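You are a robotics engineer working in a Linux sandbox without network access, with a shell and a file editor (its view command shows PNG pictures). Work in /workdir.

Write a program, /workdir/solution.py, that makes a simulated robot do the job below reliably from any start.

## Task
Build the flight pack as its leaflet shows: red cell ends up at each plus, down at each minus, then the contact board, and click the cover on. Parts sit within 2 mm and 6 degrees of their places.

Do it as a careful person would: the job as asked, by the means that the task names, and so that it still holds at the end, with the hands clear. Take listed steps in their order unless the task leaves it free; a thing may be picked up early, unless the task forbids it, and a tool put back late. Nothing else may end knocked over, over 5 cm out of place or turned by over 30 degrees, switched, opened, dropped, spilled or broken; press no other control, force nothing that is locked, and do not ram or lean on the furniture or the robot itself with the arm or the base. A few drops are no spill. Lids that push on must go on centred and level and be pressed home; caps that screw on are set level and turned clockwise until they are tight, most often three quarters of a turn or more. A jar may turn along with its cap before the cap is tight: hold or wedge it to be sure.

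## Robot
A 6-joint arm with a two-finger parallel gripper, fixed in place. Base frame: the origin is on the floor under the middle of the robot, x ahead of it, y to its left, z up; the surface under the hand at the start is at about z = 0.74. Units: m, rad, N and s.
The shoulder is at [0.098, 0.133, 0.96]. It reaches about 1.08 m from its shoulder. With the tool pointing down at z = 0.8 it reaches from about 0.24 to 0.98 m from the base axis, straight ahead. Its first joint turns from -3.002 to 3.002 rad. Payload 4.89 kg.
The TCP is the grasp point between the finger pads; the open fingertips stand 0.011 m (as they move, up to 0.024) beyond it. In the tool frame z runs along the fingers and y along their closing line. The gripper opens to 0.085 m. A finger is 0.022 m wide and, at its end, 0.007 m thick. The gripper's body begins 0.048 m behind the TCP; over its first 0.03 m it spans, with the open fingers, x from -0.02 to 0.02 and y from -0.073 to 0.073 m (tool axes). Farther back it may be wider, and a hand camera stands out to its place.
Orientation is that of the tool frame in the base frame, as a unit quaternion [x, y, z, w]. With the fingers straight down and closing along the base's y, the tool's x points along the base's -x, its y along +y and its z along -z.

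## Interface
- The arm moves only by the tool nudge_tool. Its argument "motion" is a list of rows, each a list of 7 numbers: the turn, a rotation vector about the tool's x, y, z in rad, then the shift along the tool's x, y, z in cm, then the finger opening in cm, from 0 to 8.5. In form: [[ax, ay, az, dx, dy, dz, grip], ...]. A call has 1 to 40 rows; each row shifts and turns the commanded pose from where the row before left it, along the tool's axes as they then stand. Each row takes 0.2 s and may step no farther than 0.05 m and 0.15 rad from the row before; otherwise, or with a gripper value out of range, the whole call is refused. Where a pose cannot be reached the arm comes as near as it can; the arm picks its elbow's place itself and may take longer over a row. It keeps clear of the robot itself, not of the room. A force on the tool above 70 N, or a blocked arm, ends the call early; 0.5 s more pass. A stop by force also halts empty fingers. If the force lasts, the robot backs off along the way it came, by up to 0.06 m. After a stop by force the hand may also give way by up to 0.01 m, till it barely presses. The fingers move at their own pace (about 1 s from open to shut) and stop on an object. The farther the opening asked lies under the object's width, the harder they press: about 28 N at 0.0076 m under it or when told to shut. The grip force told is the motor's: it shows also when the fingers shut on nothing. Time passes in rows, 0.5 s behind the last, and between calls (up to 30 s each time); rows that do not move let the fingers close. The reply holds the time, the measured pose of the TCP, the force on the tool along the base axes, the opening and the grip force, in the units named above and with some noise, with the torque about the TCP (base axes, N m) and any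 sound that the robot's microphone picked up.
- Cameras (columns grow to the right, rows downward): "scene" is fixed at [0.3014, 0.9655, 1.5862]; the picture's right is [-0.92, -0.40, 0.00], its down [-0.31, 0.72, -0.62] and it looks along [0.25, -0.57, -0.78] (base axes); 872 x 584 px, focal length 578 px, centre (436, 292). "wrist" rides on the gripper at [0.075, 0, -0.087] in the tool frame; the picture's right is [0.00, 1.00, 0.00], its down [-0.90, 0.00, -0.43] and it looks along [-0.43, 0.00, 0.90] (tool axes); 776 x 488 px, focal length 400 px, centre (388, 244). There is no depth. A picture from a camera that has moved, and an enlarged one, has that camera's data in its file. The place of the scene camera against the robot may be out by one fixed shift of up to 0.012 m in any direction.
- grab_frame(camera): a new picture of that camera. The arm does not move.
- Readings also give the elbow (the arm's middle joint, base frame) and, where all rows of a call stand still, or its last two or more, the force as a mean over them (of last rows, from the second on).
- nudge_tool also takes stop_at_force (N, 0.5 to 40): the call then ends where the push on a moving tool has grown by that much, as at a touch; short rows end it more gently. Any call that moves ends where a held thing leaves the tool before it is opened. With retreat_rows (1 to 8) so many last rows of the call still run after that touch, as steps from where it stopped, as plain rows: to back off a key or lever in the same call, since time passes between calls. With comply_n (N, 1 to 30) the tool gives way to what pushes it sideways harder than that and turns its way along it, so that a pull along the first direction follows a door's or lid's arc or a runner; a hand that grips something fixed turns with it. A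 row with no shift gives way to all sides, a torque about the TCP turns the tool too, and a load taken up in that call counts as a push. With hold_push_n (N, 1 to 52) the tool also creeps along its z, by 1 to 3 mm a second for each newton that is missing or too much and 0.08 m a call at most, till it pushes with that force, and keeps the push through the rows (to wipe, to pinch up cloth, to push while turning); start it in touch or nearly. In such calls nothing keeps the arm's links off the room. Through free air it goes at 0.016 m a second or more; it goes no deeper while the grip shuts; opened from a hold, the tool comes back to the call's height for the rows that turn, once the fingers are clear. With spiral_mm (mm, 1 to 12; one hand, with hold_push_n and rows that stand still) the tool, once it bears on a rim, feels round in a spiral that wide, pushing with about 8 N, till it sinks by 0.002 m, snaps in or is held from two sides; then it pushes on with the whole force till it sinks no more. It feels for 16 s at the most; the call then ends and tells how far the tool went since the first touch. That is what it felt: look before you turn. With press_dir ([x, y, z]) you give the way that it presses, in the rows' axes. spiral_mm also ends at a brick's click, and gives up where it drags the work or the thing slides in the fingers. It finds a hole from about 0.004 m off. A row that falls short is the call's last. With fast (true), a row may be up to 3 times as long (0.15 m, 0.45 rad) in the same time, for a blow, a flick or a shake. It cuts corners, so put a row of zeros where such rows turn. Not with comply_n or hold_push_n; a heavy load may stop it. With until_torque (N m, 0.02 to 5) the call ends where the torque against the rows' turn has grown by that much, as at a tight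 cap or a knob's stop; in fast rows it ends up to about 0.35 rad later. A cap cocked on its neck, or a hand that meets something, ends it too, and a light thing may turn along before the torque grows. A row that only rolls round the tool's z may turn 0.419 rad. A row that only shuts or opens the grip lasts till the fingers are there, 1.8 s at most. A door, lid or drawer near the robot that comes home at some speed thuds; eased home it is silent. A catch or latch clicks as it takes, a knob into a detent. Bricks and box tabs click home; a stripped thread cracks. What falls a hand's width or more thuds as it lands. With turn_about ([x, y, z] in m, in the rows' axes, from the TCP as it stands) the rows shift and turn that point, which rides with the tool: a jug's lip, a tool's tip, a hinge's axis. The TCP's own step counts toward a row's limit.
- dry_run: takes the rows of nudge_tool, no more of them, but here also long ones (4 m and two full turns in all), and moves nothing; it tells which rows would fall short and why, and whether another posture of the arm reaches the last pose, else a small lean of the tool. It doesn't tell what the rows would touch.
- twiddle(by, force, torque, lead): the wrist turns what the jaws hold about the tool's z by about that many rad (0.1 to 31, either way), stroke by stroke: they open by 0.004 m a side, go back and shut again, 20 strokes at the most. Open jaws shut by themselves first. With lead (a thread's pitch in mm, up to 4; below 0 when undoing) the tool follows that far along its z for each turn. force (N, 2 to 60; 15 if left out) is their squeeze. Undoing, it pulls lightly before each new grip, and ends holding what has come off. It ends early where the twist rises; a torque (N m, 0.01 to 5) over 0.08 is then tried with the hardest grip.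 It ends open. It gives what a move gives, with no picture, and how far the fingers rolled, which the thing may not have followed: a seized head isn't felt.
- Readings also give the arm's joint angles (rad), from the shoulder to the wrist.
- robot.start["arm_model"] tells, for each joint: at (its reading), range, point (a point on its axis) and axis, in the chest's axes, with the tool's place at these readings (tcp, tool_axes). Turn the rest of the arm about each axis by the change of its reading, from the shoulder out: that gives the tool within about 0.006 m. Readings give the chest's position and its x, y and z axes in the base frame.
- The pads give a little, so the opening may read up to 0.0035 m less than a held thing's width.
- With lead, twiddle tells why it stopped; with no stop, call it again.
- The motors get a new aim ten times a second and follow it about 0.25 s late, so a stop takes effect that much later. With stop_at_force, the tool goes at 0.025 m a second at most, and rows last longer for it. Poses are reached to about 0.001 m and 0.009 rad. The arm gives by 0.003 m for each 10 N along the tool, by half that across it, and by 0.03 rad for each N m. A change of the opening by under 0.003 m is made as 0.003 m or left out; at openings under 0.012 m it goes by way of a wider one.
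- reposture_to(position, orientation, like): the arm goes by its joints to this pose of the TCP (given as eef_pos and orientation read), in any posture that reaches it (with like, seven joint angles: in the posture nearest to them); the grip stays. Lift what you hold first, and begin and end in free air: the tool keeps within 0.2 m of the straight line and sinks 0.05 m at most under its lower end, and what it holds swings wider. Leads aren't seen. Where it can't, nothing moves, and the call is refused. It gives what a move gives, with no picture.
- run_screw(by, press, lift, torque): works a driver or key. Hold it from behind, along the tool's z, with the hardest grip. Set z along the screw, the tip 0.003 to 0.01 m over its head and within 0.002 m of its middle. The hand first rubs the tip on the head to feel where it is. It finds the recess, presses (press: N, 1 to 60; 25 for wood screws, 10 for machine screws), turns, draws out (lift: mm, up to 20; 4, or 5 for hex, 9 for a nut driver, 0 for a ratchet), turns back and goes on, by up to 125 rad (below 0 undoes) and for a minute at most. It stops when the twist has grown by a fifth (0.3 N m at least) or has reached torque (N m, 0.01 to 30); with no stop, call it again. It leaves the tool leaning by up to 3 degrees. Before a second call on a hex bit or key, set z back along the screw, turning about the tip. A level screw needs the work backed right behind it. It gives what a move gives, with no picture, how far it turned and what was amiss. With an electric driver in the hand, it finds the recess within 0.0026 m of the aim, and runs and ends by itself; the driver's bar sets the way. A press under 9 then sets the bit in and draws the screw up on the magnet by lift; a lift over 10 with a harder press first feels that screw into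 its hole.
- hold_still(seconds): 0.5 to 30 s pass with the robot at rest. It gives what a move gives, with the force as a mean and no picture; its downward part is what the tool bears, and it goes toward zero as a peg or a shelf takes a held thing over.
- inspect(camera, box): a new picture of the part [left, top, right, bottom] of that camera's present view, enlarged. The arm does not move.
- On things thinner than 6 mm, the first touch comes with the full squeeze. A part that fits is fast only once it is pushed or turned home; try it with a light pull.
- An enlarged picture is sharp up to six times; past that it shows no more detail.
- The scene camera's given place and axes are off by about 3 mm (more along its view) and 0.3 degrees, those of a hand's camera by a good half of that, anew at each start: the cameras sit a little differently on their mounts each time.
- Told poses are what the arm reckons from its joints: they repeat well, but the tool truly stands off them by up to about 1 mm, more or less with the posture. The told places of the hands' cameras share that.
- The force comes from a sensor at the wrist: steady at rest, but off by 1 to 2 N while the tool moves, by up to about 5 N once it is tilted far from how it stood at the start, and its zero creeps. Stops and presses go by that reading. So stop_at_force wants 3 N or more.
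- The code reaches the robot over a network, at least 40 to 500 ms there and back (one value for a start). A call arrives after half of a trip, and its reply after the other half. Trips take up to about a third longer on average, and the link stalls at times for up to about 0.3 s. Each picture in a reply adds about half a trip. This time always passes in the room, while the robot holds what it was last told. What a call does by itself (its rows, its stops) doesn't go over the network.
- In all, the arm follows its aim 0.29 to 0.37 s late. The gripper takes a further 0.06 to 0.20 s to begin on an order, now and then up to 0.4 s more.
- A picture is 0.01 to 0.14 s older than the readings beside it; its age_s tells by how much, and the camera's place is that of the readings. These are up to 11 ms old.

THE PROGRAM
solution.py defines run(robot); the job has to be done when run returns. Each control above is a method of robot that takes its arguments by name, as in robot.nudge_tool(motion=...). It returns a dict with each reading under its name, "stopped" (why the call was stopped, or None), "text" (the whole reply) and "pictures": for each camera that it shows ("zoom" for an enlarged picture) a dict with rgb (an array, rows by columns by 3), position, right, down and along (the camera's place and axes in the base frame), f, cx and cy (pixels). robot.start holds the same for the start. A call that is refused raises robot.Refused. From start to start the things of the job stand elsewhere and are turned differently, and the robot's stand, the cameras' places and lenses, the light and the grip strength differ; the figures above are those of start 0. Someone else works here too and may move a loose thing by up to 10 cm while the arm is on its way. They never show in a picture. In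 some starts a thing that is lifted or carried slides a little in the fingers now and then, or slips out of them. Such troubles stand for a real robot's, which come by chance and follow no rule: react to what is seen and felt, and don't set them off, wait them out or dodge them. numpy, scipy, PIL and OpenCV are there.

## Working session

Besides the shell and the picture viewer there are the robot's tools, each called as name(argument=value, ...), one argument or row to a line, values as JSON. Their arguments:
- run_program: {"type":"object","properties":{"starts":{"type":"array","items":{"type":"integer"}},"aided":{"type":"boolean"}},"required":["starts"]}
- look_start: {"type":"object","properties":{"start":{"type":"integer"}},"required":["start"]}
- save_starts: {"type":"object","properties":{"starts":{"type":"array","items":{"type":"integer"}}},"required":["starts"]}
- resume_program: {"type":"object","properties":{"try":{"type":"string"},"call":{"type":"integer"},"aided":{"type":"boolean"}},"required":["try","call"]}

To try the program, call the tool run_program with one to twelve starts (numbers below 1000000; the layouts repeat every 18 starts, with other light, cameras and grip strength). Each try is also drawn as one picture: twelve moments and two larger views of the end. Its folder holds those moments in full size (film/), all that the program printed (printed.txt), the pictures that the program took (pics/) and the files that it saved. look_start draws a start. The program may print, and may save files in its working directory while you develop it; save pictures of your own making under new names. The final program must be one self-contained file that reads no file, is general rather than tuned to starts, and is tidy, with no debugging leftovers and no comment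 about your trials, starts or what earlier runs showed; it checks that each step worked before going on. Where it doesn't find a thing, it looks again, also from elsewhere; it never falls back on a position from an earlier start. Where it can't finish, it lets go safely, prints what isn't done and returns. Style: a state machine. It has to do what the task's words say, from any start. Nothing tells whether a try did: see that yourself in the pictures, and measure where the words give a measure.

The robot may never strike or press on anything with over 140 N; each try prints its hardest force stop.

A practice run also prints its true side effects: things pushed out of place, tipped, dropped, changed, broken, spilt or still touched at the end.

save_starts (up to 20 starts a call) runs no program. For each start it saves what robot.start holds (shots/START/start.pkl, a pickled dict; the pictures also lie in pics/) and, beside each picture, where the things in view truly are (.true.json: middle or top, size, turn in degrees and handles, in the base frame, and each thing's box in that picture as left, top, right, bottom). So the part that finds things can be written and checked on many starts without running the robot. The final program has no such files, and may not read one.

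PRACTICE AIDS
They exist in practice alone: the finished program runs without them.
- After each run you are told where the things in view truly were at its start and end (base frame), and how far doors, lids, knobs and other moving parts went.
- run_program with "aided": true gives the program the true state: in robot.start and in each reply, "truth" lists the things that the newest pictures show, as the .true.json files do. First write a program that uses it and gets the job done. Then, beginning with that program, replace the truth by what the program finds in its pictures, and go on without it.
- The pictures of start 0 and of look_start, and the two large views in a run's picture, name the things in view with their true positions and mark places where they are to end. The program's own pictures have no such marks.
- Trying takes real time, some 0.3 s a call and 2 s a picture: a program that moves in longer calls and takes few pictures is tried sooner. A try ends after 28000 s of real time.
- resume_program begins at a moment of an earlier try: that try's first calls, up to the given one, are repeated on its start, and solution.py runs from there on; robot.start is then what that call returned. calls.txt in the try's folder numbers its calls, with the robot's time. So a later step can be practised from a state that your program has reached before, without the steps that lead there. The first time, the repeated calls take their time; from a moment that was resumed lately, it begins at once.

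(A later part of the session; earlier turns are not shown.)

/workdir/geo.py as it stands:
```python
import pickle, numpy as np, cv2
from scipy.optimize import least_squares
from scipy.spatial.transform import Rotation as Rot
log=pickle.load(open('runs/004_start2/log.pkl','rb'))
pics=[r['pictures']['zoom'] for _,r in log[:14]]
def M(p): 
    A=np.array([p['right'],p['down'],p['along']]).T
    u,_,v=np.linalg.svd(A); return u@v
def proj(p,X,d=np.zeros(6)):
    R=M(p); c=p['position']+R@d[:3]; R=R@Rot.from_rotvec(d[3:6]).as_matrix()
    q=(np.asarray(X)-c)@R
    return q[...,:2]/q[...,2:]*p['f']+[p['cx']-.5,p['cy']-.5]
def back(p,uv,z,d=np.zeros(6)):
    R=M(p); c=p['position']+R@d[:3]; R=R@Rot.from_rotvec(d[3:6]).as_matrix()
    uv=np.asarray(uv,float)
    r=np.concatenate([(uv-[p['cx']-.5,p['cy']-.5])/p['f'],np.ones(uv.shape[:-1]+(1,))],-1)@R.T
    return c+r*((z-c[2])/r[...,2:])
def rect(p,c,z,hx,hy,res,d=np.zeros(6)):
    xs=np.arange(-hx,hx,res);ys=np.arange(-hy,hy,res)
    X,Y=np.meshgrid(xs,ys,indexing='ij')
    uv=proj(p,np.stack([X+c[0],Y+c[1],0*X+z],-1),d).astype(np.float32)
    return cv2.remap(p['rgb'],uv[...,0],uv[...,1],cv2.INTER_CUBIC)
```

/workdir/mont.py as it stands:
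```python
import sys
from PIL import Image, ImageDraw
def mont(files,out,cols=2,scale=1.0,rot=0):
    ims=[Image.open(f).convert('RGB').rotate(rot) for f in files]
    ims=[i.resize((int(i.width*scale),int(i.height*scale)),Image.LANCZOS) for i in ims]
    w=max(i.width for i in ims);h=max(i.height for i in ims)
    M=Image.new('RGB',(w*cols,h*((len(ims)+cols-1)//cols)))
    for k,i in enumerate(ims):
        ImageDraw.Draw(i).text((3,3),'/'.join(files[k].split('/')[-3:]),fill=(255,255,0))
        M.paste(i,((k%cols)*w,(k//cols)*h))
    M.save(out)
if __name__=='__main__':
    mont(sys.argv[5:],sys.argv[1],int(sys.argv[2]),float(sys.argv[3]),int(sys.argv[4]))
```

```bash
cd /workdir; cat > g1.py <<'EOF'
from geo import *
from scipy import ndimage as ni
import sys
x=np.r_[0.697,0.41,float(sys.argv[1]),0,float(sys.argv[2]),float(sys.argv[2]),np.zeros(6)]
for outer in range(3):
  obs=[]
  for i in [0,1,2,5,6,7,8]:
    p=pics[i]; g=cv2.GaussianBlur(p['rgb'].astype(np.float32).mean(2),(0,0),0.8)
    for a in range(2):
        for k in range(6):
            c=np.array([x[0]+(a-.5)*x[4],x[1]+(k-2.5)*x[5],x[2]])
            ok=True
            for it in range(3):
                an=np.linspace(0,2*np.pi,48,endpoint=False); rr=np.arange(0.0085,0.0135,0.0001) if it==0 else np.arange(0.0100,0.0124,0.00005)
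                P=c+np.stack([np.cos(an)[:,None]*rr,np.sin(an)[:,None]*rr,0*an[:,None]*rr],-1)
                uv=proj(p,P,x[6:])
                if uv.min()<0 or uv[...,1].max()>487 or uv[...,0].max()>775: ok=False;break
                v=ni.map_coordinates(g,[uv[...,1],uv[...,0]],order=1)
                j=np.argmax(np.gradient(v,axis=1),1); E=P[np.arange(48),j]
                r=least_squares(lambda x:np.hypot(E[:,0]-x[0],E[:,1]-x[1])-x[2],[c[0],c[1],0.011],loss='soft_l1',f_scale=1e-4,x_scale=1e-3)
                c[:2]=r.x[:2]
            if ok and np.median(abs(r.fun))<0.0002: obs.append((i,a,k,proj(p,c,x[6:]),r.x[2]))
  def res(x):
    out=[]
    for i,a,k,uv,_ in obs:
        l=np.array([(a-.5)*x[4],(k-2.5)*x[5],0]); X=x[:3]+Rot.from_rotvec([0,0,x[3]]).apply(l)
        out+=list(proj(pics[i],X,x[6:])-uv)
    return np.r_[out,x[6:9]/0.002*.5,x[9:]/0.003*.5]
  r=least_squares(res,x,x_scale=1e-3);x=r.x
  print(len(obs),np.round(r.x*1000,2),r.fun.std(),np.mean([o[4] for o in obs]));np.save('tmp/d.npy',r.x)
F=r.fun[:-6].reshape(-1,2)
for i in sorted(set(o[0] for o in obs)):
    m=[o[0]==i for o in obs]; print(i,sum(m),F[m].mean(0).round(2),F[m].std(0).round(2),pics[i]['f'])
EOF
python3 g1.py 0.786 0.025; python3 - <<'EOF'
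import sys; sys.path.insert(0,'/workdir')
from geo import *
# told camera pose against told tool pose
for a,r in log[:14]:
    p=r['pictures']['zoom']; R=Rot.from_quat(a['orientation']).as_matrix()
    print((R.T@(p['position']-a['eef_pos'])).round(4),(R.T@p['along']).round(4),(R.T@p['right']).round(4),p['cx'],p['cy'],p['f'])
EOF
```

```text
64 [ 6.9725e+02  4.0972e+02  7.8981e+02  1.2700e+00  2.4510e+01  2.4480e+01
  1.2100e+00 -2.8000e-01  2.5100e+00 -4.4400e+00 -5.5700e+00 -4.1800e+00] 0.5780781457043869 0.01130741116951042
65 [ 6.9729e+02  4.0967e+02  7.8988e+02  9.9000e-01  2.4520e+01  2.4470e+01
  1.0400e+00 -2.6000e-01  2.6300e+00 -4.3700e+00 -4.8100e+00 -4.0200e+00] 0.5725243074133574 0.010961467164343023
67 [ 6.9728e+02  4.0969e+02  7.8989e+02  9.6000e-01  2.4520e+01  2.4470e+01
  1.1200e+00 -2.2000e-01  2.6200e+00 -4.2300e+00 -5.1700e+00 -4.0900e+00] 0.5789510981644476 0.010959612051539749
0 12 [ 0.75 -0.08] [0.14 0.09] 666.5
1 10 [0.11 0.11] [0.3  0.37] 558.0
2 11 [-0.11  0.  ] [0.2 0.1] 616.1
5 12 [-0.14  0.45] [0.2  0.14] 645.7
6 10 [-1.47  0.02] [0.56 0.33] 696.3
7 6 [ 0.46 -0.32] [0.34 0.25] 939.0
8 6 [ 0.45 -0.31] [0.15 0.18] 934.5
[ 0.0751 -0.0021 -0.0876] [-0.4332  0.0024  0.9012] [-0.0018  1.     -0.0035] 388.0 365.6 666.5
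[ 0.0738  0.     -0.0875] [-0.4292 -0.0017  0.9033] [-8.0e-04  1.0e+00  1.5e-03] 392.9 340.2 558.0
[ 0.0746  0.0009 -0.0873] [-4.294e-01 -5.000e-04  9.030e-01] [6.0000e-04 1.0001e+00 8.0000e-04] 414.2 329.4 616.1
[ 0.0742  0.0014 -0.0876] [-0.4299 -0.0024  0.9029] [-0.0018  1.      0.0017] 412.8 328.4 620.0
[ 0.0742  0.0014 -0.0875] [-0.4299 -0.0024  0.9028] [-0.0017  0.9999  0.0017] 413.6 328.4 620.0
[ 0.0751 -0.0013 -0.0872] [-0.43   -0.0012  0.9028] [-3.5e-03  1.0e+00 -3.0e-04] 388.8 386.8 645.7
[ 0.0748 -0.0008 -0.0874] [-0.4285  0.0023  0.9035] [-0.0013  1.     -0.0032] 384.5 387.5 696.3
[ 0.075  -0.0016 -0.0871] [-4.294e-01 -9.000e-04  9.032e-01] [-1.1e-03  1.0e+00  5.0e-04] 395.0 431.7 939.0
[ 0.0746 -0.0005 -0.0878] [-0.4281 -0.0047  0.9037] [-0.0029  1.      0.004 ] 386.8 436.6 934.5
[ 0.0746 -0.002  -0.0872] [-0.4314  0.0022  0.9022] [-0.002   1.     -0.0034] 388.8 383.1 670.8
[ 0.0748 -0.0014 -0.0871] [-0.429  -0.0017  0.9033] [-1.9e-03  1.0e+00  9.0e-04] 386.4 388.3 652.5
[ 0.0744 -0.0019 -0.0885] [-4.321e-01  2.000e-04  9.019e-01] [-4.e-04  1.e+00 -4.e-04] 444.0 386.1 830.4
[ 0.0748 -0.0009 -0.0873] [-0.4297 -0.0012  0.903 ] [-3.2e-03  1.0e+00 -2.0e-04] 387.0 402.1 832.6
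[ 0.075  -0.0014 -0.0874] [-4.280e-01 -2.000e-04  9.037e-01] [-1.9e-03  1.0e+00 -6.0e-04] 390.0 412.5 817.3
```

```bash
cd /workdir; python3 - <<'EOF'
import pickle,numpy as np
from scipy.spatial.transform import Rotation as Rot
for s in range(18):
    a=pickle.load(open('shots/%d/start.pkl'%s,'rb')); p=a['pictures']['wrist']; m=a['arm_model']
    R=np.array(m['tool_axes']).T
    print(s,((p['position']-a['eef_pos']-R@[0.075,0,-0.087])*1000).round(1),(R.T@p['along']).round(4),(R.T@p['right']).round(4), ((np.array(m['tcp'])+[0,0,.96]-a['eef_pos'])*1000).round(1), a['pictures']['scene']['f'])
EOF
cat > base.py <<'EOF'
import numpy as np, cv2, pickle
from scipy.spatial.transform import Rotation as Rot

DOWN = np.array([[-1.,0,0],[0,1,0],[0,0,-1]])
def rz(a): return Rot.from_euler('z',a).as_matrix()
def ry(a): return Rot.from_euler('y',a).as_matrix()
def rx(a): return Rot.from_euler('x',a).as_matrix()
def split(R,near):
    z=R[:,2]; ax=np.cross([0,0,-1],z); s=np.linalg.norm(ax)
    lean=ax/s*np.arctan2(s,-z[2]) if s>1e-9 else np.zeros(3)
    Y=Rot.from_rotvec(-lean).as_matrix()@R@DOWN.T
    yaw=np.arctan2(Y[1,0],Y[0,0])
    return lean,(yaw-near+np.pi)%(2*np.pi)-np.pi+near
def join(lean,yaw): return Rot.from_rotvec(lean).as_matrix()@rz(yaw)@DOWN
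class Arm:
    def __init__(s, robot):
        s.r=robot; s.take(robot.start); s.grip=8.5; s.sync()
    def sync(s): s.cp=s.p.copy(); s.cR=s.R.copy()
    def take(s, rep):
        s.rep=rep
        if 'eef_pos' in rep:
            s.p=np.array(rep['eef_pos']); s.R=Rot.from_quat(rep['orientation']).as_matrix()
        return rep
    def rows(s, p0,R0,p1,R1,grip,step=0.045,turn=0.14):
        l0,y0=split(R0,0.45);l1,y1=split(R1,0.45)
        n=max(1,int(np.ceil(max(np.linalg.norm(p1-p0)/step,(abs(y1-y0)+np.linalg.norm(l1-l0))/turn))))
        out=[];R=R0
        for i in range(1,n+1):
            d=R.T@(p1-p0)/n*100
            Rn=join(l0+(l1-l0)*i/n,y0+(y1-y0)*i/n)
            out.append([*map(float,Rot.from_matrix(R.T@Rn).as_rotvec()),*map(float,d),grip])
            R=Rn
        return out
    def go(s,p,R=None,grip=None,step=0.045,fine=False,**kw):
        if R is None: R=s.cR
        if grip is not None: s.grip=grip
        p=np.array(p,float)
        if fine:
            q=p+[0,0,0.008]
            rows=s.rows(s.cp,s.cR,q,R,s.grip,step)+s.rows(q,R,p,R,s.grip,0.0041)
        else: rows=s.rows(s.cp,s.cR,p,R,s.grip,step)
        for i in range(0,len(rows),40):
            rep=s.take(s.r.nudge_tool(motion=rows[i:i+40],**kw))
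        s.cp=p;s.cR=R
        print('go',np.round(p,4),'err mm',np.round((s.p-p)*1000,1),'rot',np.round(Rot.from_matrix(s.R@R.T).as_rotvec(),4),rep['stopped'],'F',rep['wrist_force'],'gap',rep['finger_gap'],rep['time_s'])
        if rep['stopped']: s.sync()
        return rep
def box_for(a,pts):
    c=a.p+a.R@np.array([0.075,0,-0.087]); M=a.R@np.array([[0,1,0],[-0.9026,0,-0.4303],[-0.4303,0,0.9026]]).T
    q=(np.array(pts)-c)@M; uv=q[:,:2]/q[:,2:]*400+[388,244]
    lo=np.clip(uv.min(0),0,[776,488]);hi=np.clip(uv.max(0),0,[776,488])
    return [int(lo[0]),int(lo[1]),int(hi[0]),int(hi[1])]
def corners(c,h): return [np.array(c)+np.array(h)*[i,j,k] for i in(-1,1) for j in(-1,1) for k in(-1,1)]
EOF
cat base.py > solution.py; cat >> solution.py <<'EOF'
def run(robot):
    a=Arm(robot)
    C=np.array([0.647,0.41,0.79]); log=[]
    def look(p,R,fine=True):
        a.go(p,R,fine=fine)
        r0=a.rep
        a.take(robot.hold_still(seconds=0.5))
        rep=robot.inspect(camera='wrist',box=box_for(a,corners(C,[0.03,0.085,0.005])))
        z=rep['pictures']['zoom']
        print('   settled',np.round((a.p-a.cp)*1000,1),np.round(Rot.from_matrix(a.R@a.cR.T).as_rotvec(),4),'cam',np.round((z['position']-a.p-a.R@[0.075,0,-0.087])*1000,1),np.round((z['position']-a.cp-a.cR@[0.075,0,-0.087])*1000,1))
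        log.append((a.rep,rep,a.cp,a.cR))
    for yaw in [0,-1.57,-2.4,1.57,3.1,0.0]:
        look(C+[0,0,0.13],rz(yaw)@DOWN)
    for R in [ry(-0.6)@DOWN,ry(0.3)@DOWN,rx(0.5)@DOWN,rx(-0.5)@DOWN,rz(1.57)@ry(-0.5)@DOWN]:
        look(C-R[:,2]*0.13,R)
    for d in [[0,0,0.08],[0,0,0.25],[0.05,0,0.2],[-0.06,0,0.2],[0,0.08,0.2],[0,-0.08,0.2]]:
        look(C+d,DOWN)
    for d in [[0,0,0.13],[0.03,0,0.25]]:
        look(C+d,DOWN,False)
    pickle.dump(log,open('log.pkl','wb'))
EOF
```

```text
0 [-0.   1.   0.4] [-4.304e-01  4.000e-04  9.026e-01] [ 4.e-04  1.e+00 -2.e-04] [-0.1  0.1 -0.1] 577.7
1 [-0.9 -0.9  0.4] [-4.299e-01 -9.000e-04  9.028e-01] [-9.e-04  1.e+00  5.e-04] [-0.1 -0.1 -0.1] 734.2
2 [-0.  -1.2  0.7] [-4.298e-01  1.000e-04  9.029e-01] [-0.0017  1.     -0.001 ] [0.  0.1 0.1] 689.5
3 [-1.5  0.2  0.4] [-4.311e-01  2.000e-04  9.023e-01] [-3.e-04  1.e+00 -5.e-04] [ 0.1 -0.1 -0. ] 583.3
4 [0.9 0.9 0.7] [-4.284e-01  7.000e-04  9.036e-01] [-8.0e-04  1.0e+00 -1.1e-03] [ 0.  -0.1  0. ] 802.3
5 [ 1.  -0.3  0.6] [-4.304e-01  3.000e-04  9.027e-01] [1.1e-03 1.0e+00 2.0e-04] [ 0.2 -0.1  0.1] 597.5
6 [ 0.4 -0.6  0.5] [-4.314e-01  2.000e-04  9.022e-01] [ 1.e-04  1.e+00 -2.e-04] [0.  0.  0.1] 706.6
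7 [1.3 0.2 0.3] [-4.322e-01  4.000e-04  9.017e-01] [-9.e-04  1.e+00 -8.e-04] [0.2 0.1 0. ] 802.3
8 [-0.6  1.4  0.6] [-4.308e-01  6.000e-04  9.024e-01] [ 1.1e-03  1.0e+00 -2.0e-04] [-0.1  0.1  0. ] 691.2
9 [-1.1  0.3  0.7] [-4.307e-01 -7.000e-04  9.024e-01] [2.e-04 1.e+00 9.e-04] [0.  0.  0.1] 711.2
10 [-0.9 -0.7  0.6] [-4.296e-01 -9.000e-04  9.030e-01] [-1.2e-03  1.0e+00  5.0e-04] [-0.2  0.   0.2] 685.6
11 [1.3 1.  0.7] [-4.306e-01 -6.000e-04  9.026e-01] [1.e-04 1.e+00 8.e-04] [0.2 0.1 0.1] 745.1
12 [-0.5 -1.4  0.5] [-4.301e-01 -8.000e-04  9.027e-01] [-1.e-04  1.e+00  9.e-04] [ 0.1  0.  -0.2] 701.5
13 [ 1.1 -0.4  0.2] [-0.4306 -0.0011  0.9026] [-1.2e-03  1.0e+00  7.0e-04] [ 0.1 -0.2 -0.2] 706.0
14 [0.8 0.3 0.6] [-4.296e-01 -5.000e-04  9.030e-01] [0.0011 1.     0.0011] [ 0.1 -0.2  0. ] 769.9
15 [ 0.1 -1.2  0.1] [-4.298e-01  8.000e-04  9.030e-01] [ 2.e-04  1.e+00 -8.e-04] [0.2 0.  0. ] 661.3
16 [0.7 0.8 0.5] [-4.298e-01 -9.000e-04  9.029e-01] [0.0013 1.     0.0017] [0.1 0.1 0.2] 649.0
17 [0.3 0.9 0.4] [-4.305e-01  6.000e-04  9.026e-01] [-3.e-04  1.e+00 -7.e-04] [ 0.1 -0.1 -0.1] 802.3
```

run_program(
  starts=[9],
)

```text
start 9: the program ran to its end; ended at 76 s after 57 calls; force stops 0; side effects: none; picture: runs/005_start9/film.png
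truly, at the start (base frame, m): purple lithium cell middle [0.485, 0.575, 0.775], turned -123.0 degrees; purple lithium cell middle [0.485, 0.172, 0.775], turned 118.0 degrees; purple lithium cell middle [0.559, 0.623, 0.781], turned -1.0 degrees; purple lithium cell middle [0.558, 0.569, 0.781], turned -1.0 degrees; purple lithium cell middle [0.673, 0.665, 0.75], turned -92.0 degrees; purple lithium cell middle [0.73, 0.619, 0.775], turned 153.0 degrees; purple lithium cell middle [0.622, 0.247, 0.781], turned -31.0 degrees; purple lithium cell middle [0.668, 0.219, 0.781], turned -31.0 degrees; purple lithium cell middle [0.532, 0.415, 0.775], turned -33.0 degrees; purple lithium cell middle [0.64, 0.173, 0.781], turned -31.0 degrees; purple lithium cell middle [0.566, 0.155, 0.781], turned -31.0 degrees; purple lithium cell middle [0.612, 0.127, 0.781], turned -31.0 degrees; green contact board middle [0.813, 0.474, 0.764], turned -74.0 degrees; pack cover middle [0.803, 0.263, 0.767], turned -73.0 degrees; cell case middle [0.647, 0.41, 0.782], turned -90.0 degrees; white cell stand middle [0.586, 0.622, 0.752], turned -91.0 degrees
truly, at the end (base frame, m): purple lithium cell middle [0.485, 0.575, 0.775], turned -123.0 degrees; purple lithium cell middle [0.485, 0.172, 0.775], turned 118.0 degrees; purple lithium cell middle [0.559, 0.623, 0.781], turned -1.0 degrees; purple lithium cell middle [0.558, 0.569, 0.781], turned -1.0 degrees; purple lithium cell middle [0.673, 0.665, 0.75], turned -92.0 degrees; purple lithium cell middle [0.73, 0.619, 0.775], turned 153.0 degrees; purple lithium cell middle [0.622, 0.247, 0.781], turned -31.0 degrees; purple lithium cell middle [0.668, 0.219, 0.781], turned -31.0 degrees; purple lithium cell middle [0.532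, 0.415, 0.775], turned -33.0 degrees; purple lithium cell middle [0.64, 0.173, 0.781], turned -31.0 degrees; purple lithium cell middle [0.566, 0.155, 0.781], turned -31.0 degrees; purple lithium cell middle [0.612, 0.127, 0.781], turned -31.0 degrees; green contact board middle [0.813, 0.474, 0.764], turned -74.0 degrees; pack cover middle [0.803, 0.263, 0.767], turned -73.0 degrees; cell case middle [0.647, 0.41, 0.782], turned -90.0 degrees; contact board rest middle [0.787, 0.435, 0.748], turned -87.0 degrees
1.1  0.8  0.6]
go [0.6854 0.41   0.9142] err mm [-0.  -0.3 -0.6] rot [ 0.0014  0.001  -0.0043] None F [-0.9, -0.8, -0.4] gap 0.0853 37.2
   settled [-0.1 -0.2 -0.5] [ 0.0014  0.001  -0.0043] cam [-1.2  0.2  0.5] [-1.2  0.   0. ]
go [0.647  0.3477 0.9041] err mm [-0.1  0.3 -0.1] rot [-0.0028  0.001  -0.0039] None F [-0.9, 0.1, -0.4] gap 0.0853 40.4
   settled [-0.2  0.4 -0.2] [-0.0028  0.001  -0.0039] cam [-1.1 -0.2  0.3] [-1.4  0.7  0.3]
go [0.647  0.4723 0.9041] err mm [-0.2  0.2 -0.3] rot [ 0.0008 -0.0029 -0.0034] None F [-1.6, -0.6, 0.6] gap 0.0853 44.3
   settled [-0.2  0.2 -0.5] [ 0.0028 -0.0029 -0.0034] cam [-1.3  0.1  0.5] [-1.6  0.4 -0.1]
go [0.647  0.3477 0.9041] err mm [-0.1 -0.3 -0.5] rot [ 0.0016 -0.0007 -0.0023] None F [-0.5, 0.1, 0.0] gap 0.0853 50.4
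   settled [-0.1 -0.3 -0.6] [ 0.0016  0.     -0.005 ] cam [-0.7 -0.   0.5] [-1.3 -0.3 -0.3]
go [0.647 0.41  0.87 ] err mm [-0.2  0.1  0. ] rot [-0.002  0.    -0.002] None F [-1.1, -0.4, -0.5] gap 0.0853 55.7
   settled [-0.3  0.2  0. ] [-0.002  0.    -0.002] cam [-1.   0.3  0.4] [-1.3  0.8  0.4]
go [0.647 0.41  1.04 ] err mm [-0.1  0.4 -0.4] rot [-0.002  0.    -0.002] None F [-1.1, 0.4, 0.5] gap 0.0853 58.7
   settled [-0.1  0.4 -0.5] [-0.002  0.    -0.002] cam [-1.1 -0.   0.6] [-1.2  0.7  0.1]
go [0.697 0.41  0.99 ] err mm [ 0.2  0.3 -0.8] rot [-0.002  0.002 -0.002] None F [-1.3, -0.8, -0.3] gap 0.0853 61.4
   settled [ 0.1  0.4 -0.6] [-0.002  0.    -0.002] cam [-1.2  0.3  0.6] [-1.1  1.  -0. ]
go [0.587 0.41  0.99 ] err mm [-0.2  0.1 -0.1] rot [-0.002  0.    -0.002] None F [-1.0, 0.0, 0.3] gap 0.0853 64.2
   settled [-0.1  0.1 -0.1] [-0.002  0.    -0.002] cam [-0.9  0.2  0.5] [-1.   0.6  0.4]
go [0.647 0.49  0.99 ] err mm [-0.2  0.8  0.5] rot [-0.002  0.002  0.   ] None F [-1.3, -0.6, 0.6] gap 0.0853 67.1
   settled [-0.2  0.7  0.6] [-0.002  0.    -0.002] cam [-0.9  0.1  0.4] [-1.1  1.1  1. ]
go [0.647 0.33  0.99 ] err mm [-0.6  0.1 -0.1] rot [-0.002  0.    -0.002] None F [-0.8, 0.6, 1.5] gap 0.0853 70.2
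   settled [-0.6  0.3 -0.2] [-0.002  0.    -0.002] cam [-1.2  0.1  0.4] [-1.8  0.7  0.2]
go [0.647 0.41  0.92 ] err mm [-0.6  0.6 -0.2] rot [-0.004  0.002 -0.002] None F [-1.0, -0.1, -0.2] gap 0.0853 72.7
   settled [-0.5  0.4  0. ] [-0.002  0.    -0.002] cam [-0.9  0.4  0.6] [-1.4  1.1  0.6]
go [0.677 0.41  1.04 ] err mm [-0.4  0.1 -0.6] rot [-0.002  0.    -0.002] None F [-0.7, -0.4, -0.6] gap 0.0853 75.1
   settled [-0.8  0.4 -0.1] [-0.002  0.    -0.002] cam [-0.7  0.1  0.4] [-1.5  0.8  0.3]
```

```bash
cd /workdir; grep settled runs/005_start9/printed.txt | head -8; cat > g2.py <<'EOF'
from geo import *
from scipy import ndimage as ni
log=pickle.load(open('runs/005_start9/log.pkl','rb'))
pics=[l[1]['pictures']['zoom'] for l in log]
MOUNT=np.array([[0,1,0],[-0.9026,0,-0.4303],[-0.4303,0,0.9026]]).T
for l,p in zip(log,pics):
    R=Rot.from_quat(l[0]['orientation']).as_matrix()
    Rc=M(p)@MOUNT.T
    print(np.round(Rot.from_matrix(Rc@R.T).as_rotvec()*1000,1),np.round(Rot.from_matrix(Rc@l[3].T).as_rotvec()*1000,1),np.round((p['position']-l[0]['eef_pos']-Rc@[0.075,0,-0.0874])*1000,1))
x=np.r_[0.647,0.41,0.79,0,0.0245,0.0245,np.zeros(6)]
for outer in range(3):
  obs=[]
  for i in range(len(pics)):
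    p=pics[i]; g=cv2.GaussianBlur(p['rgb'].astype(np.float32).mean(2),(0,0),0.8)
    for a in range(2):
        for k in range(6):
            c=np.array([x[0]+(a-.5)*x[4],x[1]+(k-2.5)*x[5],x[2]])
            ok=True
            for it in range(3):
                an=np.linspace(0,2*np.pi,48,endpoint=False); rr=np.arange(0.0085,0.0135,0.0001) if it==0 else np.arange(0.0100,0.0124,0.00005)
                P=c+np.stack([np.cos(an)[:,None]*rr,np.sin(an)[:,None]*rr,0*an[:,None]*rr],-1)
                uv=proj(p,P,x[6:])
                if uv.min()<0 or uv[...,1].max()>487 or uv[...,0].max()>775: ok=False;break
                v=ni.map_coordinates(g,[uv[...,1],uv[...,0]],order=1)
                j=np.argmax(np.gradient(v,axis=1),1); E=P[np.arange(48),j]
                r=least_squares(lambda x:np.hypot(E[:,0]-x[0],E[:,1]-x[1])-x[2],[c[0],c[1],0.011],loss='soft_l1',f_scale=1e-4,x_scale=1e-3)
                c[:2]=r.x[:2]
            if ok and np.median(abs(r.fun))<0.00015: obs.append((i,a,k,proj(p,c,x[6:]),r.x[2]))
  def res(x):
    out=[]
    for i,a,k,uv,_ in obs:
        l=np.array([(a-.5)*x[4],(k-2.5)*x[5],0]); X=x[:3]+Rot.from_rotvec([0,0,x[3]]).apply(l)
        out+=list(proj(pics[i],X,x[6:])-uv)
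    return np.r_[out,x[6:9]/0.002*.5,x[9:]/0.003*.5]
  r=least_squares(res,x,x_scale=1e-3);x=r.x
  print(len(obs),np.round(r.x*1000,2).tolist(),r.fun.std(),np.mean([o[4] for o in obs]))
F=r.fun[:-6].reshape(-1,2)
for i in sorted(set(o[0] for o in obs)):
    m=[o[0]==i for o in obs]; print(i,sum(m),F[m].mean(0).round(2),F[m].std(0).round(2),pics[i]['f'],np.mean([o[4] for o in obs if o[0]==i]).round(5))
pickle.dump((obs,x),open('tmp/obs.pkl','wb'))
EOF
python3 g2.py
```

```text
   settled [0.4 0.2 0.3] [0. 0. 0.] cam [-1.1  0.1  0.6] [-0.7  0.3  0.9]
   settled [0.2 0.1 0.9] [-0.      0.0028 -0.0036] cam [-1.2  0.3  0.3] [-0.4  0.4  1.2]
   settled [0.1 0.  0.5] [0.0019 0.0007 0.0012] cam [-1.   0.3  0.4] [-0.9  0.2  1. ]
   settled [-0.3 -0.2  1.5] [ 0.0014  0.0014 -0.002 ] cam [-0.9  0.2  0.2] [-1.2 -0.1  1.6]
   settled [-0.4 -0.2  1.5] [-0.002   0.002  -0.0044] cam [-0.9  0.2  0.3] [-1.1 -0.2  1.7]
   settled [-0.4 -0.3 -0.1] [ 0.    -0.004  0.   ] cam [-1.   0.2  0.7] [-1.7 -0.1  0.3]
   settled [ 0.1  0.  -0.3] [-0.0007  0.0033 -0.0044] cam [-1.3  0.3  0.5] [-1.1  0.8  0.6]
   settled [-0.1 -0.2 -0.5] [ 0.0014  0.001  -0.0043] cam [-1.2  0.2  0.5] [-1.2  0.   0. ]
[-0.9 -1.   1.1] [-0.9 -1.   1.1] [-1.   0.1  0.3]
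[-0.8 -1.5  1.8] [-0.8  1.3 -1.8] [-0.9  0.2 -0. ]
[-1.1  0.6  0.6] [0.7 1.3 1.8] [-1.   0.2  0.1]
[-1.3 -1.2  0.6] [ 0.1  0.2 -1.5] [-0.9  0.1 -0.3]
[-1.3 -0.6 -1.9] [-3.3  1.5 -6.3] [-0.8  0.2 -0.1]
[-1.3  0.6  0.7] [-1.3 -3.4  0.7] [-1.   0.1  0.3]
[ 0.  -0.2 -0.8] [-0.7  3.1 -5.2] [-1.1  0.2  0.2]
[-0.4 -2.1  0.3] [ 1.  -1.1 -3.9] [-1.1  0.1  0.2]
[-1.3 -1.9  1. ] [-4.1 -0.9 -2.9] [-1. -0.  0.]
[-2.3 -1.4  0.1] [ 0.5 -4.3 -3.3] [-1.2 -0.2  0.3]
[-1.8 -0.1  1.3] [-0.2 -0.1 -3.7] [-0.8  0.1 -0.1]
[-1.1  0.1  0.9] [-3.1  0.1 -1.1] [-1.   0.2 -0. ]
[-1.1  0.4  0.8] [-3.1  0.4 -1.2] [-1.1 -0.1  0.2]
[-0.9  0.1  0.9] [-2.9  0.1 -1.1] [-1.2  0.3  0.2]
[-1.   0.3  0.8] [-3.   0.3 -1.2] [-0.9  0.1  0.1]
[-1.3 -0.1  1.1] [-3.3 -0.1 -0.9] [-0.9  0.   0. ]
[-1.2  0.5  0.9] [-3.2  0.5 -1.1] [-1.2  0.  -0. ]
[-1.2 -0.1  1. ] [-3.2 -0.1 -1. ] [-0.9  0.4  0.2]
[-1.1  0.2  1.1] [-3.1  0.2 -0.9] [-0.7  0.1 -0. ]
199 [646.24, 410.07, 789.56, -0.68, 24.5, 24.45, -1.1, -0.14, 0.74, -2.71, 3.74, 3.44] 0.5904455084115057 0.010874125096451017
195 [646.24, 410.07, 789.59, -0.62, 24.5, 24.45, -1.11, -0.12, 0.78, -2.68, 3.78, 3.5] 0.6019132411785327 0.010882315590416998
192 [646.24, 410.07, 789.57, -0.55, 24.5, 24.45, -1.11, -0.12, 0.77, -2.66, 3.76, 3.5] 0.5948262690251492 0.01087502552646182
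0 12 [-0.36 -0.39] [0.15 0.14] 964.5 0.01085
1 9 [0.1  0.49] [0.34 0.15] 659.8 0.01087
2 6 [ 0.36 -0.12] [0.2  0.16] 707.6 0.01085
3 11 [-0.36  0.54] [0.48 0.15] 662.1 0.01091
4 10 [-0.19 -0.62] [0.17 0.19] 967.5 0.01085
5 12 [ 0.53 -0.37] [0.13 0.1 ] 961.5 0.01086
6 12 [-0.93 -0.2 ] [0.08 0.06] 910.8 0.01073
7 4 [-0.1   1.17] [0.82 0.72] 995.4 0.01113
8 12 [ 0.55 -0.11] [0.12 0.28] 1056.4 0.01083
9 12 [0.45 0.53] [0.09 0.08] 1060.0 0.01083
10 11 [0.76 0.52] [0.33 0.05] 834.6 0.01073
11 12 [-0.04  0.47] [0.07 0.14] 755.6 0.01082
12 10 [0.65 0.83] [0.34 0.51] 1458.1 0.01102
13 8 [-0.89  0.48] [0.4  0.76] 1150.3 0.0111
14 12 [-0.37 -0.65] [0.13 0.07] 1368.1 0.01087
15 11 [-0.01 -0.16] [0.13 0.42] 1257.4 0.0109
16 10 [0.53 0.2 ] [0.1  0.42] 1247.3 0.01091
17 12 [-0.47 -1.  ] [0.1  0.15] 964.5 0.01084
18 6 [-0.6  -0.43] [0.25 0.68] 1399.0 0.01104
```

```bash
cd /workdir; cat base.py > solution.py; cat >> solution.py <<'EOF'
def run(robot):
    a=Arm(robot)
    a.cR=np.array(robot.start['arm_model']['tool_axes']).T; u,_,v=np.linalg.svd(a.cR); a.cR=u@v
    rng=np.random.default_rng(0)
    def rep(tag):
        print(tag,np.round((a.p-a.cp)*1000,1),np.round(Rot.from_matrix(a.R@a.cR.T).as_rotvec()*1000,0))
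    def path(ws):
        rows=[];p,R=a.cp,a.cR
        for q,Q in ws:
            rows+=a.rows(p,R,q,Q,8.5); p,R=q,Q
        a.take(robot.nudge_tool(motion=rows)); a.cp,a.cR=p,R
    C=np.array([0.647,0.41,0.92])
    for mode in ['plain','z4','all','z4rot','zero']:
        for i in range(7):
            p=C+rng.uniform(-1,1,3)*[0.05,0.08,0.03];R=rz(rng.uniform(-0.6,0.6))@DOWN
            if mode=='plain': path([(p,R)])
            if mode=='zero': path([(p,R),(p,R),(p,R),(p,R)])
            if mode=='z4': path([(p+[0,0,0.008],R),(p+[0,0,0.004],R),(p,R)])
            if mode=='z4rot': path([(p+[0,0,0.008],rz(0.06)@R),(p+[0,0,0.004],rz(0.03)@R),(p,R)])
            if mode=='all': path([(p+[0.004,0.004,0.004],Rot.from_rotvec([.025,.025,.025]).as_matrix()@R),(p,R)])
            rep(mode)
    for i in range(12):
        path([(a.cp+[0,0.0003,0],a.cR)]); rep('y0.3')
    for i in range(8):
        path([(a.cp+[0,0.0003,-0.004],a.cR)]); rep('y0.3 z4')
    for i in range(8):
        path([(a.cp+[0,0,0.004],rz(0.002)@a.cR)]); rep('yaw2 z4')
    for i in range(8):
        path([(a.cp,rx(0.002)@a.cR)]); rep('rx2')
EOF
```

```text
(no output)
```

run_program(
  starts=[9],
  aided=true,
)

```text
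start 9: the program ran to its end; ended at 95 s after 71 calls; force stops 0; side effects: none; picture: runs/006_start9/film.png
truly, at the start (base frame, m): purple lithium cell middle [0.485, 0.575, 0.775], turned -123.0 degrees; purple lithium cell middle [0.485, 0.172, 0.775], turned 118.0 degrees; purple lithium cell middle [0.559, 0.623, 0.781], turned -1.0 degrees; purple lithium cell middle [0.558, 0.569, 0.781], turned -1.0 degrees; purple lithium cell middle [0.673, 0.665, 0.75], turned -92.0 degrees; purple lithium cell middle [0.73, 0.619, 0.775], turned 153.0 degrees; purple lithium cell middle [0.622, 0.247, 0.781], turned -31.0 degrees; purple lithium cell middle [0.668, 0.219, 0.781], turned -31.0 degrees; purple lithium cell middle [0.532, 0.415, 0.775], turned -33.0 degrees; purple lithium cell middle [0.64, 0.173, 0.781], turned -31.0 degrees; purple lithium cell middle [0.566, 0.155, 0.781], turned -31.0 degrees; purple lithium cell middle [0.612, 0.127, 0.781], turned -31.0 degrees; green contact board middle [0.813, 0.474, 0.764], turned -74.0 degrees; pack cover middle [0.803, 0.263, 0.767], turned -73.0 degrees; cell case middle [0.647, 0.41, 0.782], turned -90.0 degrees; white cell stand middle [0.586, 0.622, 0.752], turned -91.0 degrees
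truly, at the end (base frame, m): purple lithium cell middle [0.485, 0.575, 0.775], turned -123.0 degrees; purple lithium cell middle [0.485, 0.172, 0.775], turned 118.0 degrees; purple lithium cell middle [0.559, 0.623, 0.781], turned -1.0 degrees; purple lithium cell middle [0.558, 0.569, 0.781], turned -1.0 degrees; purple lithium cell middle [0.673, 0.665, 0.75], turned -92.0 degrees; purple lithium cell middle [0.73, 0.619, 0.775], turned 153.0 degrees; purple lithium cell middle [0.622, 0.247, 0.781], turned -31.0 degrees; purple lithium cell middle [0.668, 0.219, 0.781], turned -31.0 degrees; purple lithium cell middle [0.532, 0.415, 0.775], turned -33.0 degrees; purple lithium cell middle [0.64, 0.173, 0.781], turned -31.0 degrees; purple lithium cell middle [0.566, 0.155, 0.781], turned -31.0 degrees; purple lithium cell middle [0.612, 0.127, 0.781], turned -31.0 degrees; green contact board middle [0.813, 0.474, 0.764], turned -74.0 degrees; pack cover middle [0.803, 0.263, 0.767], turned -73.0 degrees; cell case middle [0.647, 0.41, 0.782], turned -90.0 degrees; contact board rest middle [0.787, 0.435, 0.748], turned -87.0 degrees
0.9 -0.2 -0.3] [ 3.  3. -0.]
plain [-0.5  0.4 -0.8] [ 4.  3. -1.]
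plain [-0.4  0.2 -0.8] [ 3. -3.  4.]
plain [-0.2 -0.4 -0.9] [-0. -2. -3.]
plain [ 0.2 -0.  -0.6] [-2.  2. -1.]
plain [-0.4 -0.2 -0.6] [ 3. -6. -2.]
plain [-0.3  0.  -0.5] [-1.  4. -3.]
z4 [-0.2  0.4 -0.8] [-2. -2. -1.]
z4 [ 0.2 -0.2 -0.6] [-0. -2.  5.]
z4 [-0.3  0.2 -0.6] [-2.  0.  0.]
z4 [ 0.3 -0.5 -0.9] [ 2. -2.  0.]
z4 [-0.1  0.2 -0.9] [-2. -0.  0.]
z4 [-0.1  0.1 -0.9] [ 2. -2.  4.]
z4 [ 0.3 -0.3 -1.4] [-4.  1.  1.]
all [ 0.3  0.2 -1.1] [-2. -1. -1.]
all [ 0.5 -0.2 -0.3] [-0.  2.  2.]
all [ 0.3  0.1 -1.1] [4. 1. 2.]
all [-0.1 -0.5 -0.2] [ 1. -4. -3.]
all [-0.   0.1 -0.9] [-4.  0. -2.]
all [ 0.4  0.2 -0.7] [ 0.  4. -0.]
all [-0.1 -0.2 -1.4] [ 2. -2.  3.]
z4rot [ 0.1 -0.1 -1.3] [-1. -2.  2.]
z4rot [ 0.4 -0.3 -1.3] [1. 2. 2.]
z4rot [ 0.2  0.3 -1. ] [-1.  2. -2.]
z4rot [-0.1  0.1 -1.4] [-5.  3.  2.]
z4rot [ 0.3  0.2 -1.3] [-2.  1.  1.]
z4rot [ 0.2 -0.5 -0.9] [1. 2. 3.]
z4rot [ 0.1  0.2 -1. ] [ 2. -1. -2.]
zero [ 0.4 -0.1 -1.6] [ 2. -2. -3.]
zero [-0.2 -0.1 -1.1] [ 1. -2. -2.]
zero [ 0.5  0.1 -0.9] [-0.  4. -3.]
zero [-0.4  0.1 -1. ] [ 2. -0. -3.]
zero [-0.2 -0.2 -1.4] [ 2.  0. -1.]
zero [-0.1  0.1 -0.4] [-2.  2. -3.]
zero [ 0.3 -0.1 -0.6] [0. 0. 3.]
y0.3 [ 0.3 -0.5 -0.7] [0. 0. 3.]
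y0.3 [-0.   0.3 -0.8] [0. 0. 3.]
y0.3 [ 0.1 -0.  -0.8] [0. 0. 3.]
y0.3 [-0.  -0.3 -0.8] [0. 0. 3.]
y0.3 [-0.  -0.6 -0.8] [0. 0. 3.]
y0.3 [ 0.9  0.1 -0.8] [0. 0. 3.]
y0.3 [ 1.  -0.2 -0.8] [0. 0. 3.]
y0.3 [ 1.  -0.5 -0.8] [0. 0. 3.]
y0.3 [ 0.7  0.2 -0.8] [0. 0. 3.]
y0.3 [ 0.7 -0.  -0.8] [0. 0. 3.]
y0.3 [ 0.7 -0.3 -0.7] [0. 0. 3.]
y0.3 [ 0.7 -0.6 -0.7] [0. 0. 3.]
y0.3 z4 [ 0.7  0.2 -0.9] [0. 0. 3.]
y0.3 z4 [ 0.6 -0.1 -1.2] [0. 2. 3.]
y0.3 z4 [ 0.7 -0.4 -1.2] [0. 0. 3.]
y0.3 z4 [ 1.7 -0.5 -0.9] [0. 0. 3.]
y0.3 z4 [ 1.2  0.1 -1.1] [0. 0. 3.]
y0.3 z4 [ 1.3 -0.1 -1.1] [0. 0. 3.]
y0.3 z4 [ 1.6 -0.3 -1. ] [0. 0. 3.]
y0.3 z4 [ 1.4  0.2 -0.6] [0. 0. 3.]
yaw2 z4 [ 1.5 -0.  -0.5] [0. 0. 1.]
yaw2 z4 [ 1.2 -0.3 -0.7] [ 0.  0. -1.]
yaw2 z4 [ 1.4 -0.  -0.6] [ 0.  0. -3.]
yaw2 z4 [ 1.5 -0.2 -0.6] [ 0.  0. -5.]
yaw2 z4 [ 1.2 -0.1 -0.5] [0. 0. 3.]
yaw2 z4 [ 1.3 -0.  -0.5] [0. 0. 1.]
yaw2 z4 [ 1.4 -0.  -0.4] [ 0.  0. -1.]
yaw2 z4 [ 1.3 -0.1 -1. ] [ 0.  0. -3.]
rx2 [ 1.3 -0.  -1.2] [-2.  0. -3.]
rx2 [ 1.3 -0.  -1.1] [-4.  0. -3.]
rx2 [ 1.3 -0.  -1.2] [-6.  0. -3.]
rx2 [ 1.4 -0.2 -1.1] [ 2.  1. -5.]
rx2 [ 1.4 -0.1 -1.1] [ 0.  1. -3.]
rx2 [ 1.4 -0.1 -1.2] [-2.  1. -3.]
rx2 [ 1.4 -0.1 -1.1] [-4.  1. -3.]
rx2 [ 1.5 -0.3 -1.1] [ 0.  3. -3.]
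```

```bash
cd /workdir; cat runs/006_start9/printed.txt | paste - - | column -t -s$'\t'
```

```text
bash: column: command not found
```

```bash
cd /workdir; cat base.py > solution.py; cat >> solution.py <<'EOF'
def sbox(pic,pts):
    M=np.array([pic['right'],pic['down'],pic['along']]).T
    q=(np.array(pts)-pic['position'])@M; uv=q[:,:2]/q[:,2:]*pic['f']+[pic['cx'],pic['cy']]
    lo=np.clip(uv.min(0),0,[872,584]);hi=np.clip(uv.max(0),0,[872,584])
    return [int(lo[0]),int(lo[1]),int(hi[0]),int(hi[1])]
def run(robot):
    a=Arm(robot); sc=robot.start['pictures']['scene']; log=[]
    def snap(tag,rep): log.append((tag,a.rep,rep))
    C=np.array([0.6472,0.4099,0.7895])
    cam=sc['position']; az=np.arctan2(0.4-cam[1],0.65-cam[0])
    # side views of the hand: lean it square to the scene camera
    P=np.array([0.62,0.42,0.92]); v=P+[0,0,0.08]-cam; v/=np.linalg.norm(v)
    z=np.array([0,0,-1.])+v*v[2]; z/=np.linalg.norm(z); print(v,z)
    for y,g in [(v,8.5),(np.cross(z,v),8.5),(np.cross(z,v),3.5),(np.cross(z,v),2.1)]:
        R=np.array([np.cross(y,z),y,z]).T
        a.go(P,R,grip=g); a.go(P,R,grip=g)
        snap('hand',robot.inspect(camera='scene',box=sbox(sc,corners(P-z*0.07,[0.08,0.08,0.08]))))
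    a.go(P,DOWN)
    cells=[([0.532,0.415,0.810],0,0),([0.485,0.575,0.810],1,0),([0.622,0.247,0.816],0,1)]
    for top,row,col in cells:
        top=np.array(top); R=rz(1.57)@DOWN
        a.go([*top[:2],0.88],R,grip=3.6)
        snap('pre',robot.inspect(camera='wrist',box=box_for(a,corners(top-[0,0,0.035],[0.025,0.025,0.04]))))
        a.go(top+[0,0,0.002],R,stop_at_force=None) if 0 else a.go(top+[0,0,0.002],R)
        a.go(a.cp,R,grip=1.0); print(a.rep['gripper_force'])
        a.go([*top[:2],0.91],R)
        H=C+[(row-.5)*0.0245,(2.5-col)*0.0245,0]
        a.go(H+[0,0,0.115],R)
        snap('held',robot.inspect(camera='wrist',box=[288,120,488,470]))
        snap('heldscene',robot.inspect(camera='scene',box=sbox(sc,corners(H+[0,0,0.07],[0.03,0.03,0.07]))))
        a.go(H+[0,0,0.08],R)
        a.go(a.cp+(H+[0,0,0.076]-a.p),R)
        for k in range(4):
            r=a.go(a.cp-[0,0,0.007],R,stop_at_force=6)
            if r['stopped']: break
        snap('in',robot.inspect(camera='scene',box=sbox(sc,corners(H+[0,0,0.03],[0.03,0.03,0.05]))))
        r=a.go(a.cp,R,grip=3.0); print(r['text'])
        a.go(a.cp+[0,0,0.06],R)
        snap('after',robot.inspect(camera='scene',box=sbox(sc,corners(H+[0,0,0.03],[0.03,0.03,0.05]))))
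        r=log[-1][2]
        print([ (t['centre'],t['tilt']) for t in r['truth'] if 'lithium' in t['name'] and abs(t['centre'][0]-0.647)<0.03 and abs(t['centre'][1]-0.41)<0.1])
    pickle.dump(log,open('log.pkl','wb'))
EOF
```

```text
(no output)
```

run_program(
  starts=[9],
  aided=true,
)

```text
start 9: the program ran to its end; ended at 71 s after 67 calls; force stops 0; side effects: none; picture: runs/007_start9/film.png
truly, at the start (base frame, m): purple lithium cell middle [0.485, 0.575, 0.775], turned -123.0 degrees; purple lithium cell middle [0.485, 0.172, 0.775], turned 118.0 degrees; purple lithium cell middle [0.559, 0.623, 0.781], turned -1.0 degrees; purple lithium cell middle [0.558, 0.569, 0.781], turned -1.0 degrees; purple lithium cell middle [0.673, 0.665, 0.75], turned -92.0 degrees; purple lithium cell middle [0.73, 0.619, 0.775], turned 153.0 degrees; purple lithium cell middle [0.622, 0.247, 0.781], turned -31.0 degrees; purple lithium cell middle [0.668, 0.219, 0.781], turned -31.0 degrees; purple lithium cell middle [0.532, 0.415, 0.775], turned -33.0 degrees; purple lithium cell middle [0.64, 0.173, 0.781], turned -31.0 degrees; purple lithium cell middle [0.566, 0.155, 0.781], turned -31.0 degrees; purple lithium cell middle [0.612, 0.127, 0.781], turned -31.0 degrees; green contact board middle [0.813, 0.474, 0.764], turned -74.0 degrees; pack cover middle [0.803, 0.263, 0.767], turned -73.0 degrees; cell case middle [0.647, 0.41, 0.782], turned -90.0 degrees; white cell stand middle [0.586, 0.622, 0.752], turned -91.0 degrees
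truly, at the end (base frame, m): purple lithium cell middle [0.498, 0.555, 0.751], turned -109.0 degrees; purple lithium cell middle [0.485, 0.172, 0.775], turned 118.0 degrees; purple lithium cell middle [0.559, 0.623, 0.781], turned -1.0 degrees; purple lithium cell middle [0.558, 0.569, 0.781], turned -1.0 degrees; purple lithium cell middle [0.673, 0.665, 0.75], turned -92.0 degrees; purple lithium cell middle [0.73, 0.619, 0.775], turned 153.0 degrees; purple lithium cell middle [0.622, 0.247, 0.781], turned -31.0 degrees; purple lithium cell middle [0.668, 0.219, 0.781], turned -31.0 degrees; purple lithium cell middle [0.532, 0.415, 0.775], turned -33.0 degrees; purple lithium cell middle [0.64, 0.173, 0.781], turned -31.0 degrees; purple lithium cell middle [0.566, 0.155, 0.781], turned -31.0 degrees; purple lithium cell middle [0.612, 0.127, 0.781], turned -31.0 degrees; green contact board middle [0.813, 0.474, 0.764], turned -74.0 degrees; pack cover middle [0.803, 0.263, 0.767], turned -73.0 degrees; cell case middle [0.647, 0.41, 0.782], turned -90.0 degrees; contact board rest middle [0.787, 0.435, 0.748], turned -87.0 degrees
02
gripper_force: 0.0
joint angles: [0.49, 0.862, 0.0, 1.091, 1.789, 1.583, -0.941]
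elbow: [0.341, 0.1578, 1.2368]
joints allow a turn about the tool's z of: [4.014, -2.094]
chest position: [0.0001, -0.0001, 0.9601]
chest axes: [[1.0, 0.0, 0.0], [0.0, 1.0, 0.0], [0.0, 0.0, 1.0]]
go [0.6768 0.4795 0.8981] err mm [-13.1  -8.5  -4.2] rot [-0.0977  0.1318 -0.1381] None F [-1.6, -0.3, -1.0] gap 0.0302 54.9
[]
go [0.622 0.247 0.88 ] err mm [-44.9   0.8  27.9] rot [-0.0963  0.1332 -0.1381] None F [-1.3, 0.2, 0.3] gap 0.0364 57.0
go [0.622 0.247 0.818] err mm [-53.7  -4.2  28.3] rot [-0.0977  0.1346 -0.1381] None F [-0.9, -0.3, 0.5] gap 0.0364 58.2
go [0.622 0.247 0.818] err mm [-53.7  -4.2  28.2] rot [-0.0977  0.1346 -0.1381] None F [-1.2, -0.4, 0.8] gap 0.0094 59.6
0.0
go [0.622 0.247 0.91 ] err mm [-41.1   3.6  27.2] rot [-0.0977  0.1318 -0.1381] None F [-0.4, -0.2, -0.8] gap 0.0094 60.9
go [0.635  0.4466 0.9045] err mm [-15.4  -1.1   4.4] rot [-0.1005  0.1346 -0.1381] None F [-0.9, -0.3, 0.2] gap 0.0094 62.6
go [0.635  0.4466 0.8695] err mm [-20.2  -4.7   5.5] rot [-0.0977  0.1346 -0.1381] None F [-1.4, 0.2, 0.4] gap 0.0094 63.7
go [0.6551 0.4514 0.86  ] err mm [-21.1  -8.4   2.1] rot [-0.0977  0.1346 -0.1381] None F [-1.1, -0.5, -0.5] gap 0.0094 64.6
go [0.6551 0.4514 0.853 ] err mm [-22.3  -8.9   2.2] rot [-0.0977  0.1346 -0.1381] None F [-0.9, -0.3, 0.7] gap 0.0094 65.6
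go [0.6551 0.4514 0.846 ] err mm [-22.8  -9.9   2.9] rot [-0.0977  0.1346 -0.1381] None F [-1.3, 0.6, -0.2] gap 0.0094 66.6
go [0.6551 0.4514 0.839 ] err mm [-24.4 -10.    2.5] rot [-0.0977  0.1346 -0.1381] None F [-0.9, -0.1, 0.2] gap 0.0094 67.6
go [0.6551 0.4514 0.832 ] err mm [-25.1 -10.4   3.1] rot [-0.0977  0.1346 -0.1381] None F [-1.6, 0.8, -0.8] gap 0.0094 68.6
go [0.6551 0.4514 0.832 ] err mm [-25.  -11.2   2.9] rot [-0.0977  0.1346 -0.1381] None F [-1.6, 0.5, -0.3] gap 0.0299 70.1
time_s: 70.1
eef_pos: [0.6301, 0.4402, 0.8349]
orientation: [-0.654, 0.752, 0.013, -0.082]
wrist_force: [-1.6, 0.5, -0.3]
mean force: [-1.47, 0.33, -0.4]
wrist_torque: [-0.07, -0.21, 0.04]
finger_gap: 0.0299
gripper_force: 0.0
joint angles: [0.475, 0.777, 0.0, 1.253, 1.864, 1.585, -0.956]
elbow: [0.322, 0.142, 1.2631]
joints allow a turn about the tool's z of: [4.014, -2.094]
chest position: [0.0001, -0.0001, 0.9601]
chest axes: [[1.0, 0.0, 0.0], [0.0, 1.0, 0.0], [0.0, 0.0, 1.0]]
go [0.6551 0.4514 0.892 ] err mm [-17.1  -5.9   2. ] rot [-0.0977  0.1346 -0.1381] None F [-0.5, 0.4, -1.0] gap 0.0299 71.2
[]
```

```bash
cd /workdir; head -16 runs/007_start9/printed.txt | cut -c1-200;  P=runs/007_start9/pics; python3 mont.py tmp/a.png 2 1 0 $(ls $P/*zoom.png | head -4)
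```

```text
[ 0.17147058 -0.60281436 -0.77923853] [-0.21319711  0.74950629 -0.62672746]
go [0.62 0.42 0.92] err mm [-16.4   2.1   7.9] rot [-0.0962  0.1355 -0.1436] None F [-0.7, -0.2, -1.0] gap 0.0853 6.7
go [0.62 0.42 0.92] err mm [-16.3   2.2   7.9] rot [-0.0962  0.1356 -0.1347] None F [-0.4, -0.1, -0.9] gap 0.0853 7.7
go [0.62 0.42 0.92] err mm [-16.3   1.9   8. ] rot [-0.0977  0.1372 -0.1358] None F [-0.2, 0.0, -0.6] gap 0.0853 10.9
go [0.62 0.42 0.92] err mm [-16.4   1.9   7.9] rot [-0.0988  0.1358 -0.1364] None F [-0.4, -0.1, -0.9] gap 0.0853 11.8
go [0.62 0.42 0.92] err mm [-16.4   2.    7.9] rot [-0.0988  0.1358 -0.1364] None F [-0.4, 0.1, -0.6] gap 0.0349 13.6
go [0.62 0.42 0.92] err mm [-16.4   1.9   7.9] rot [-0.0988  0.1358 -0.1364] None F [-0.1, 0.0, -0.6] gap 0.0349 14.5
go [0.62 0.42 0.92] err mm [-16.4   1.9   7.9] rot [-0.0988  0.1358 -0.1364] None F [-0.5, 0.0, -0.7] gap 0.0209 15.7
go [0.62 0.42 0.92] err mm [-16.4   1.9   7.9] rot [-0.0988  0.1358 -0.1364] None F [-0.1, -0.1, -0.6] gap 0.0209 16.7
go [0.62 0.42 0.92] err mm [-16.4   2.5   7.9] rot [-0.0962  0.1363 -0.1403] None F [-0.6, -0.3, -0.7] gap 0.0209 21.5
go [0.532 0.415 0.88 ] err mm [-21.1  11.2  21. ] rot [-0.0991  0.1332 -0.1352] None F [-0.4, 0.3, 0.1] gap 0.036 24.6
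go [0.532 0.415 0.812] err mm [-30.5   5.7  23.1] rot [-0.0991  0.1332 -0.1381] None F [-1.3, 0.3, 3.1] gap 0.036 25.8
go [0.532 0.415 0.812] err mm [-30.7   5.6  21.8] rot [-0.0991  0.1332 -0.1381] None F [-0.6, -0.3, 0.4] gap 0.0101 27.3
0.0
go [0.532 0.415 0.91 ] err mm [-16.7  14.3  20.5] rot [-0.0977  0.1346 -0.1381] None F [-0.9, 0.5, 0.0] gap 0.0101 28.6
go [0.635  0.4712 0.9045] err mm [-12.4  -1.9   1.6] rot [-0.1006  0.1376 -0.1367] None F [-1.2, 0.4, -0.8] gap 0.0101 30.0
```

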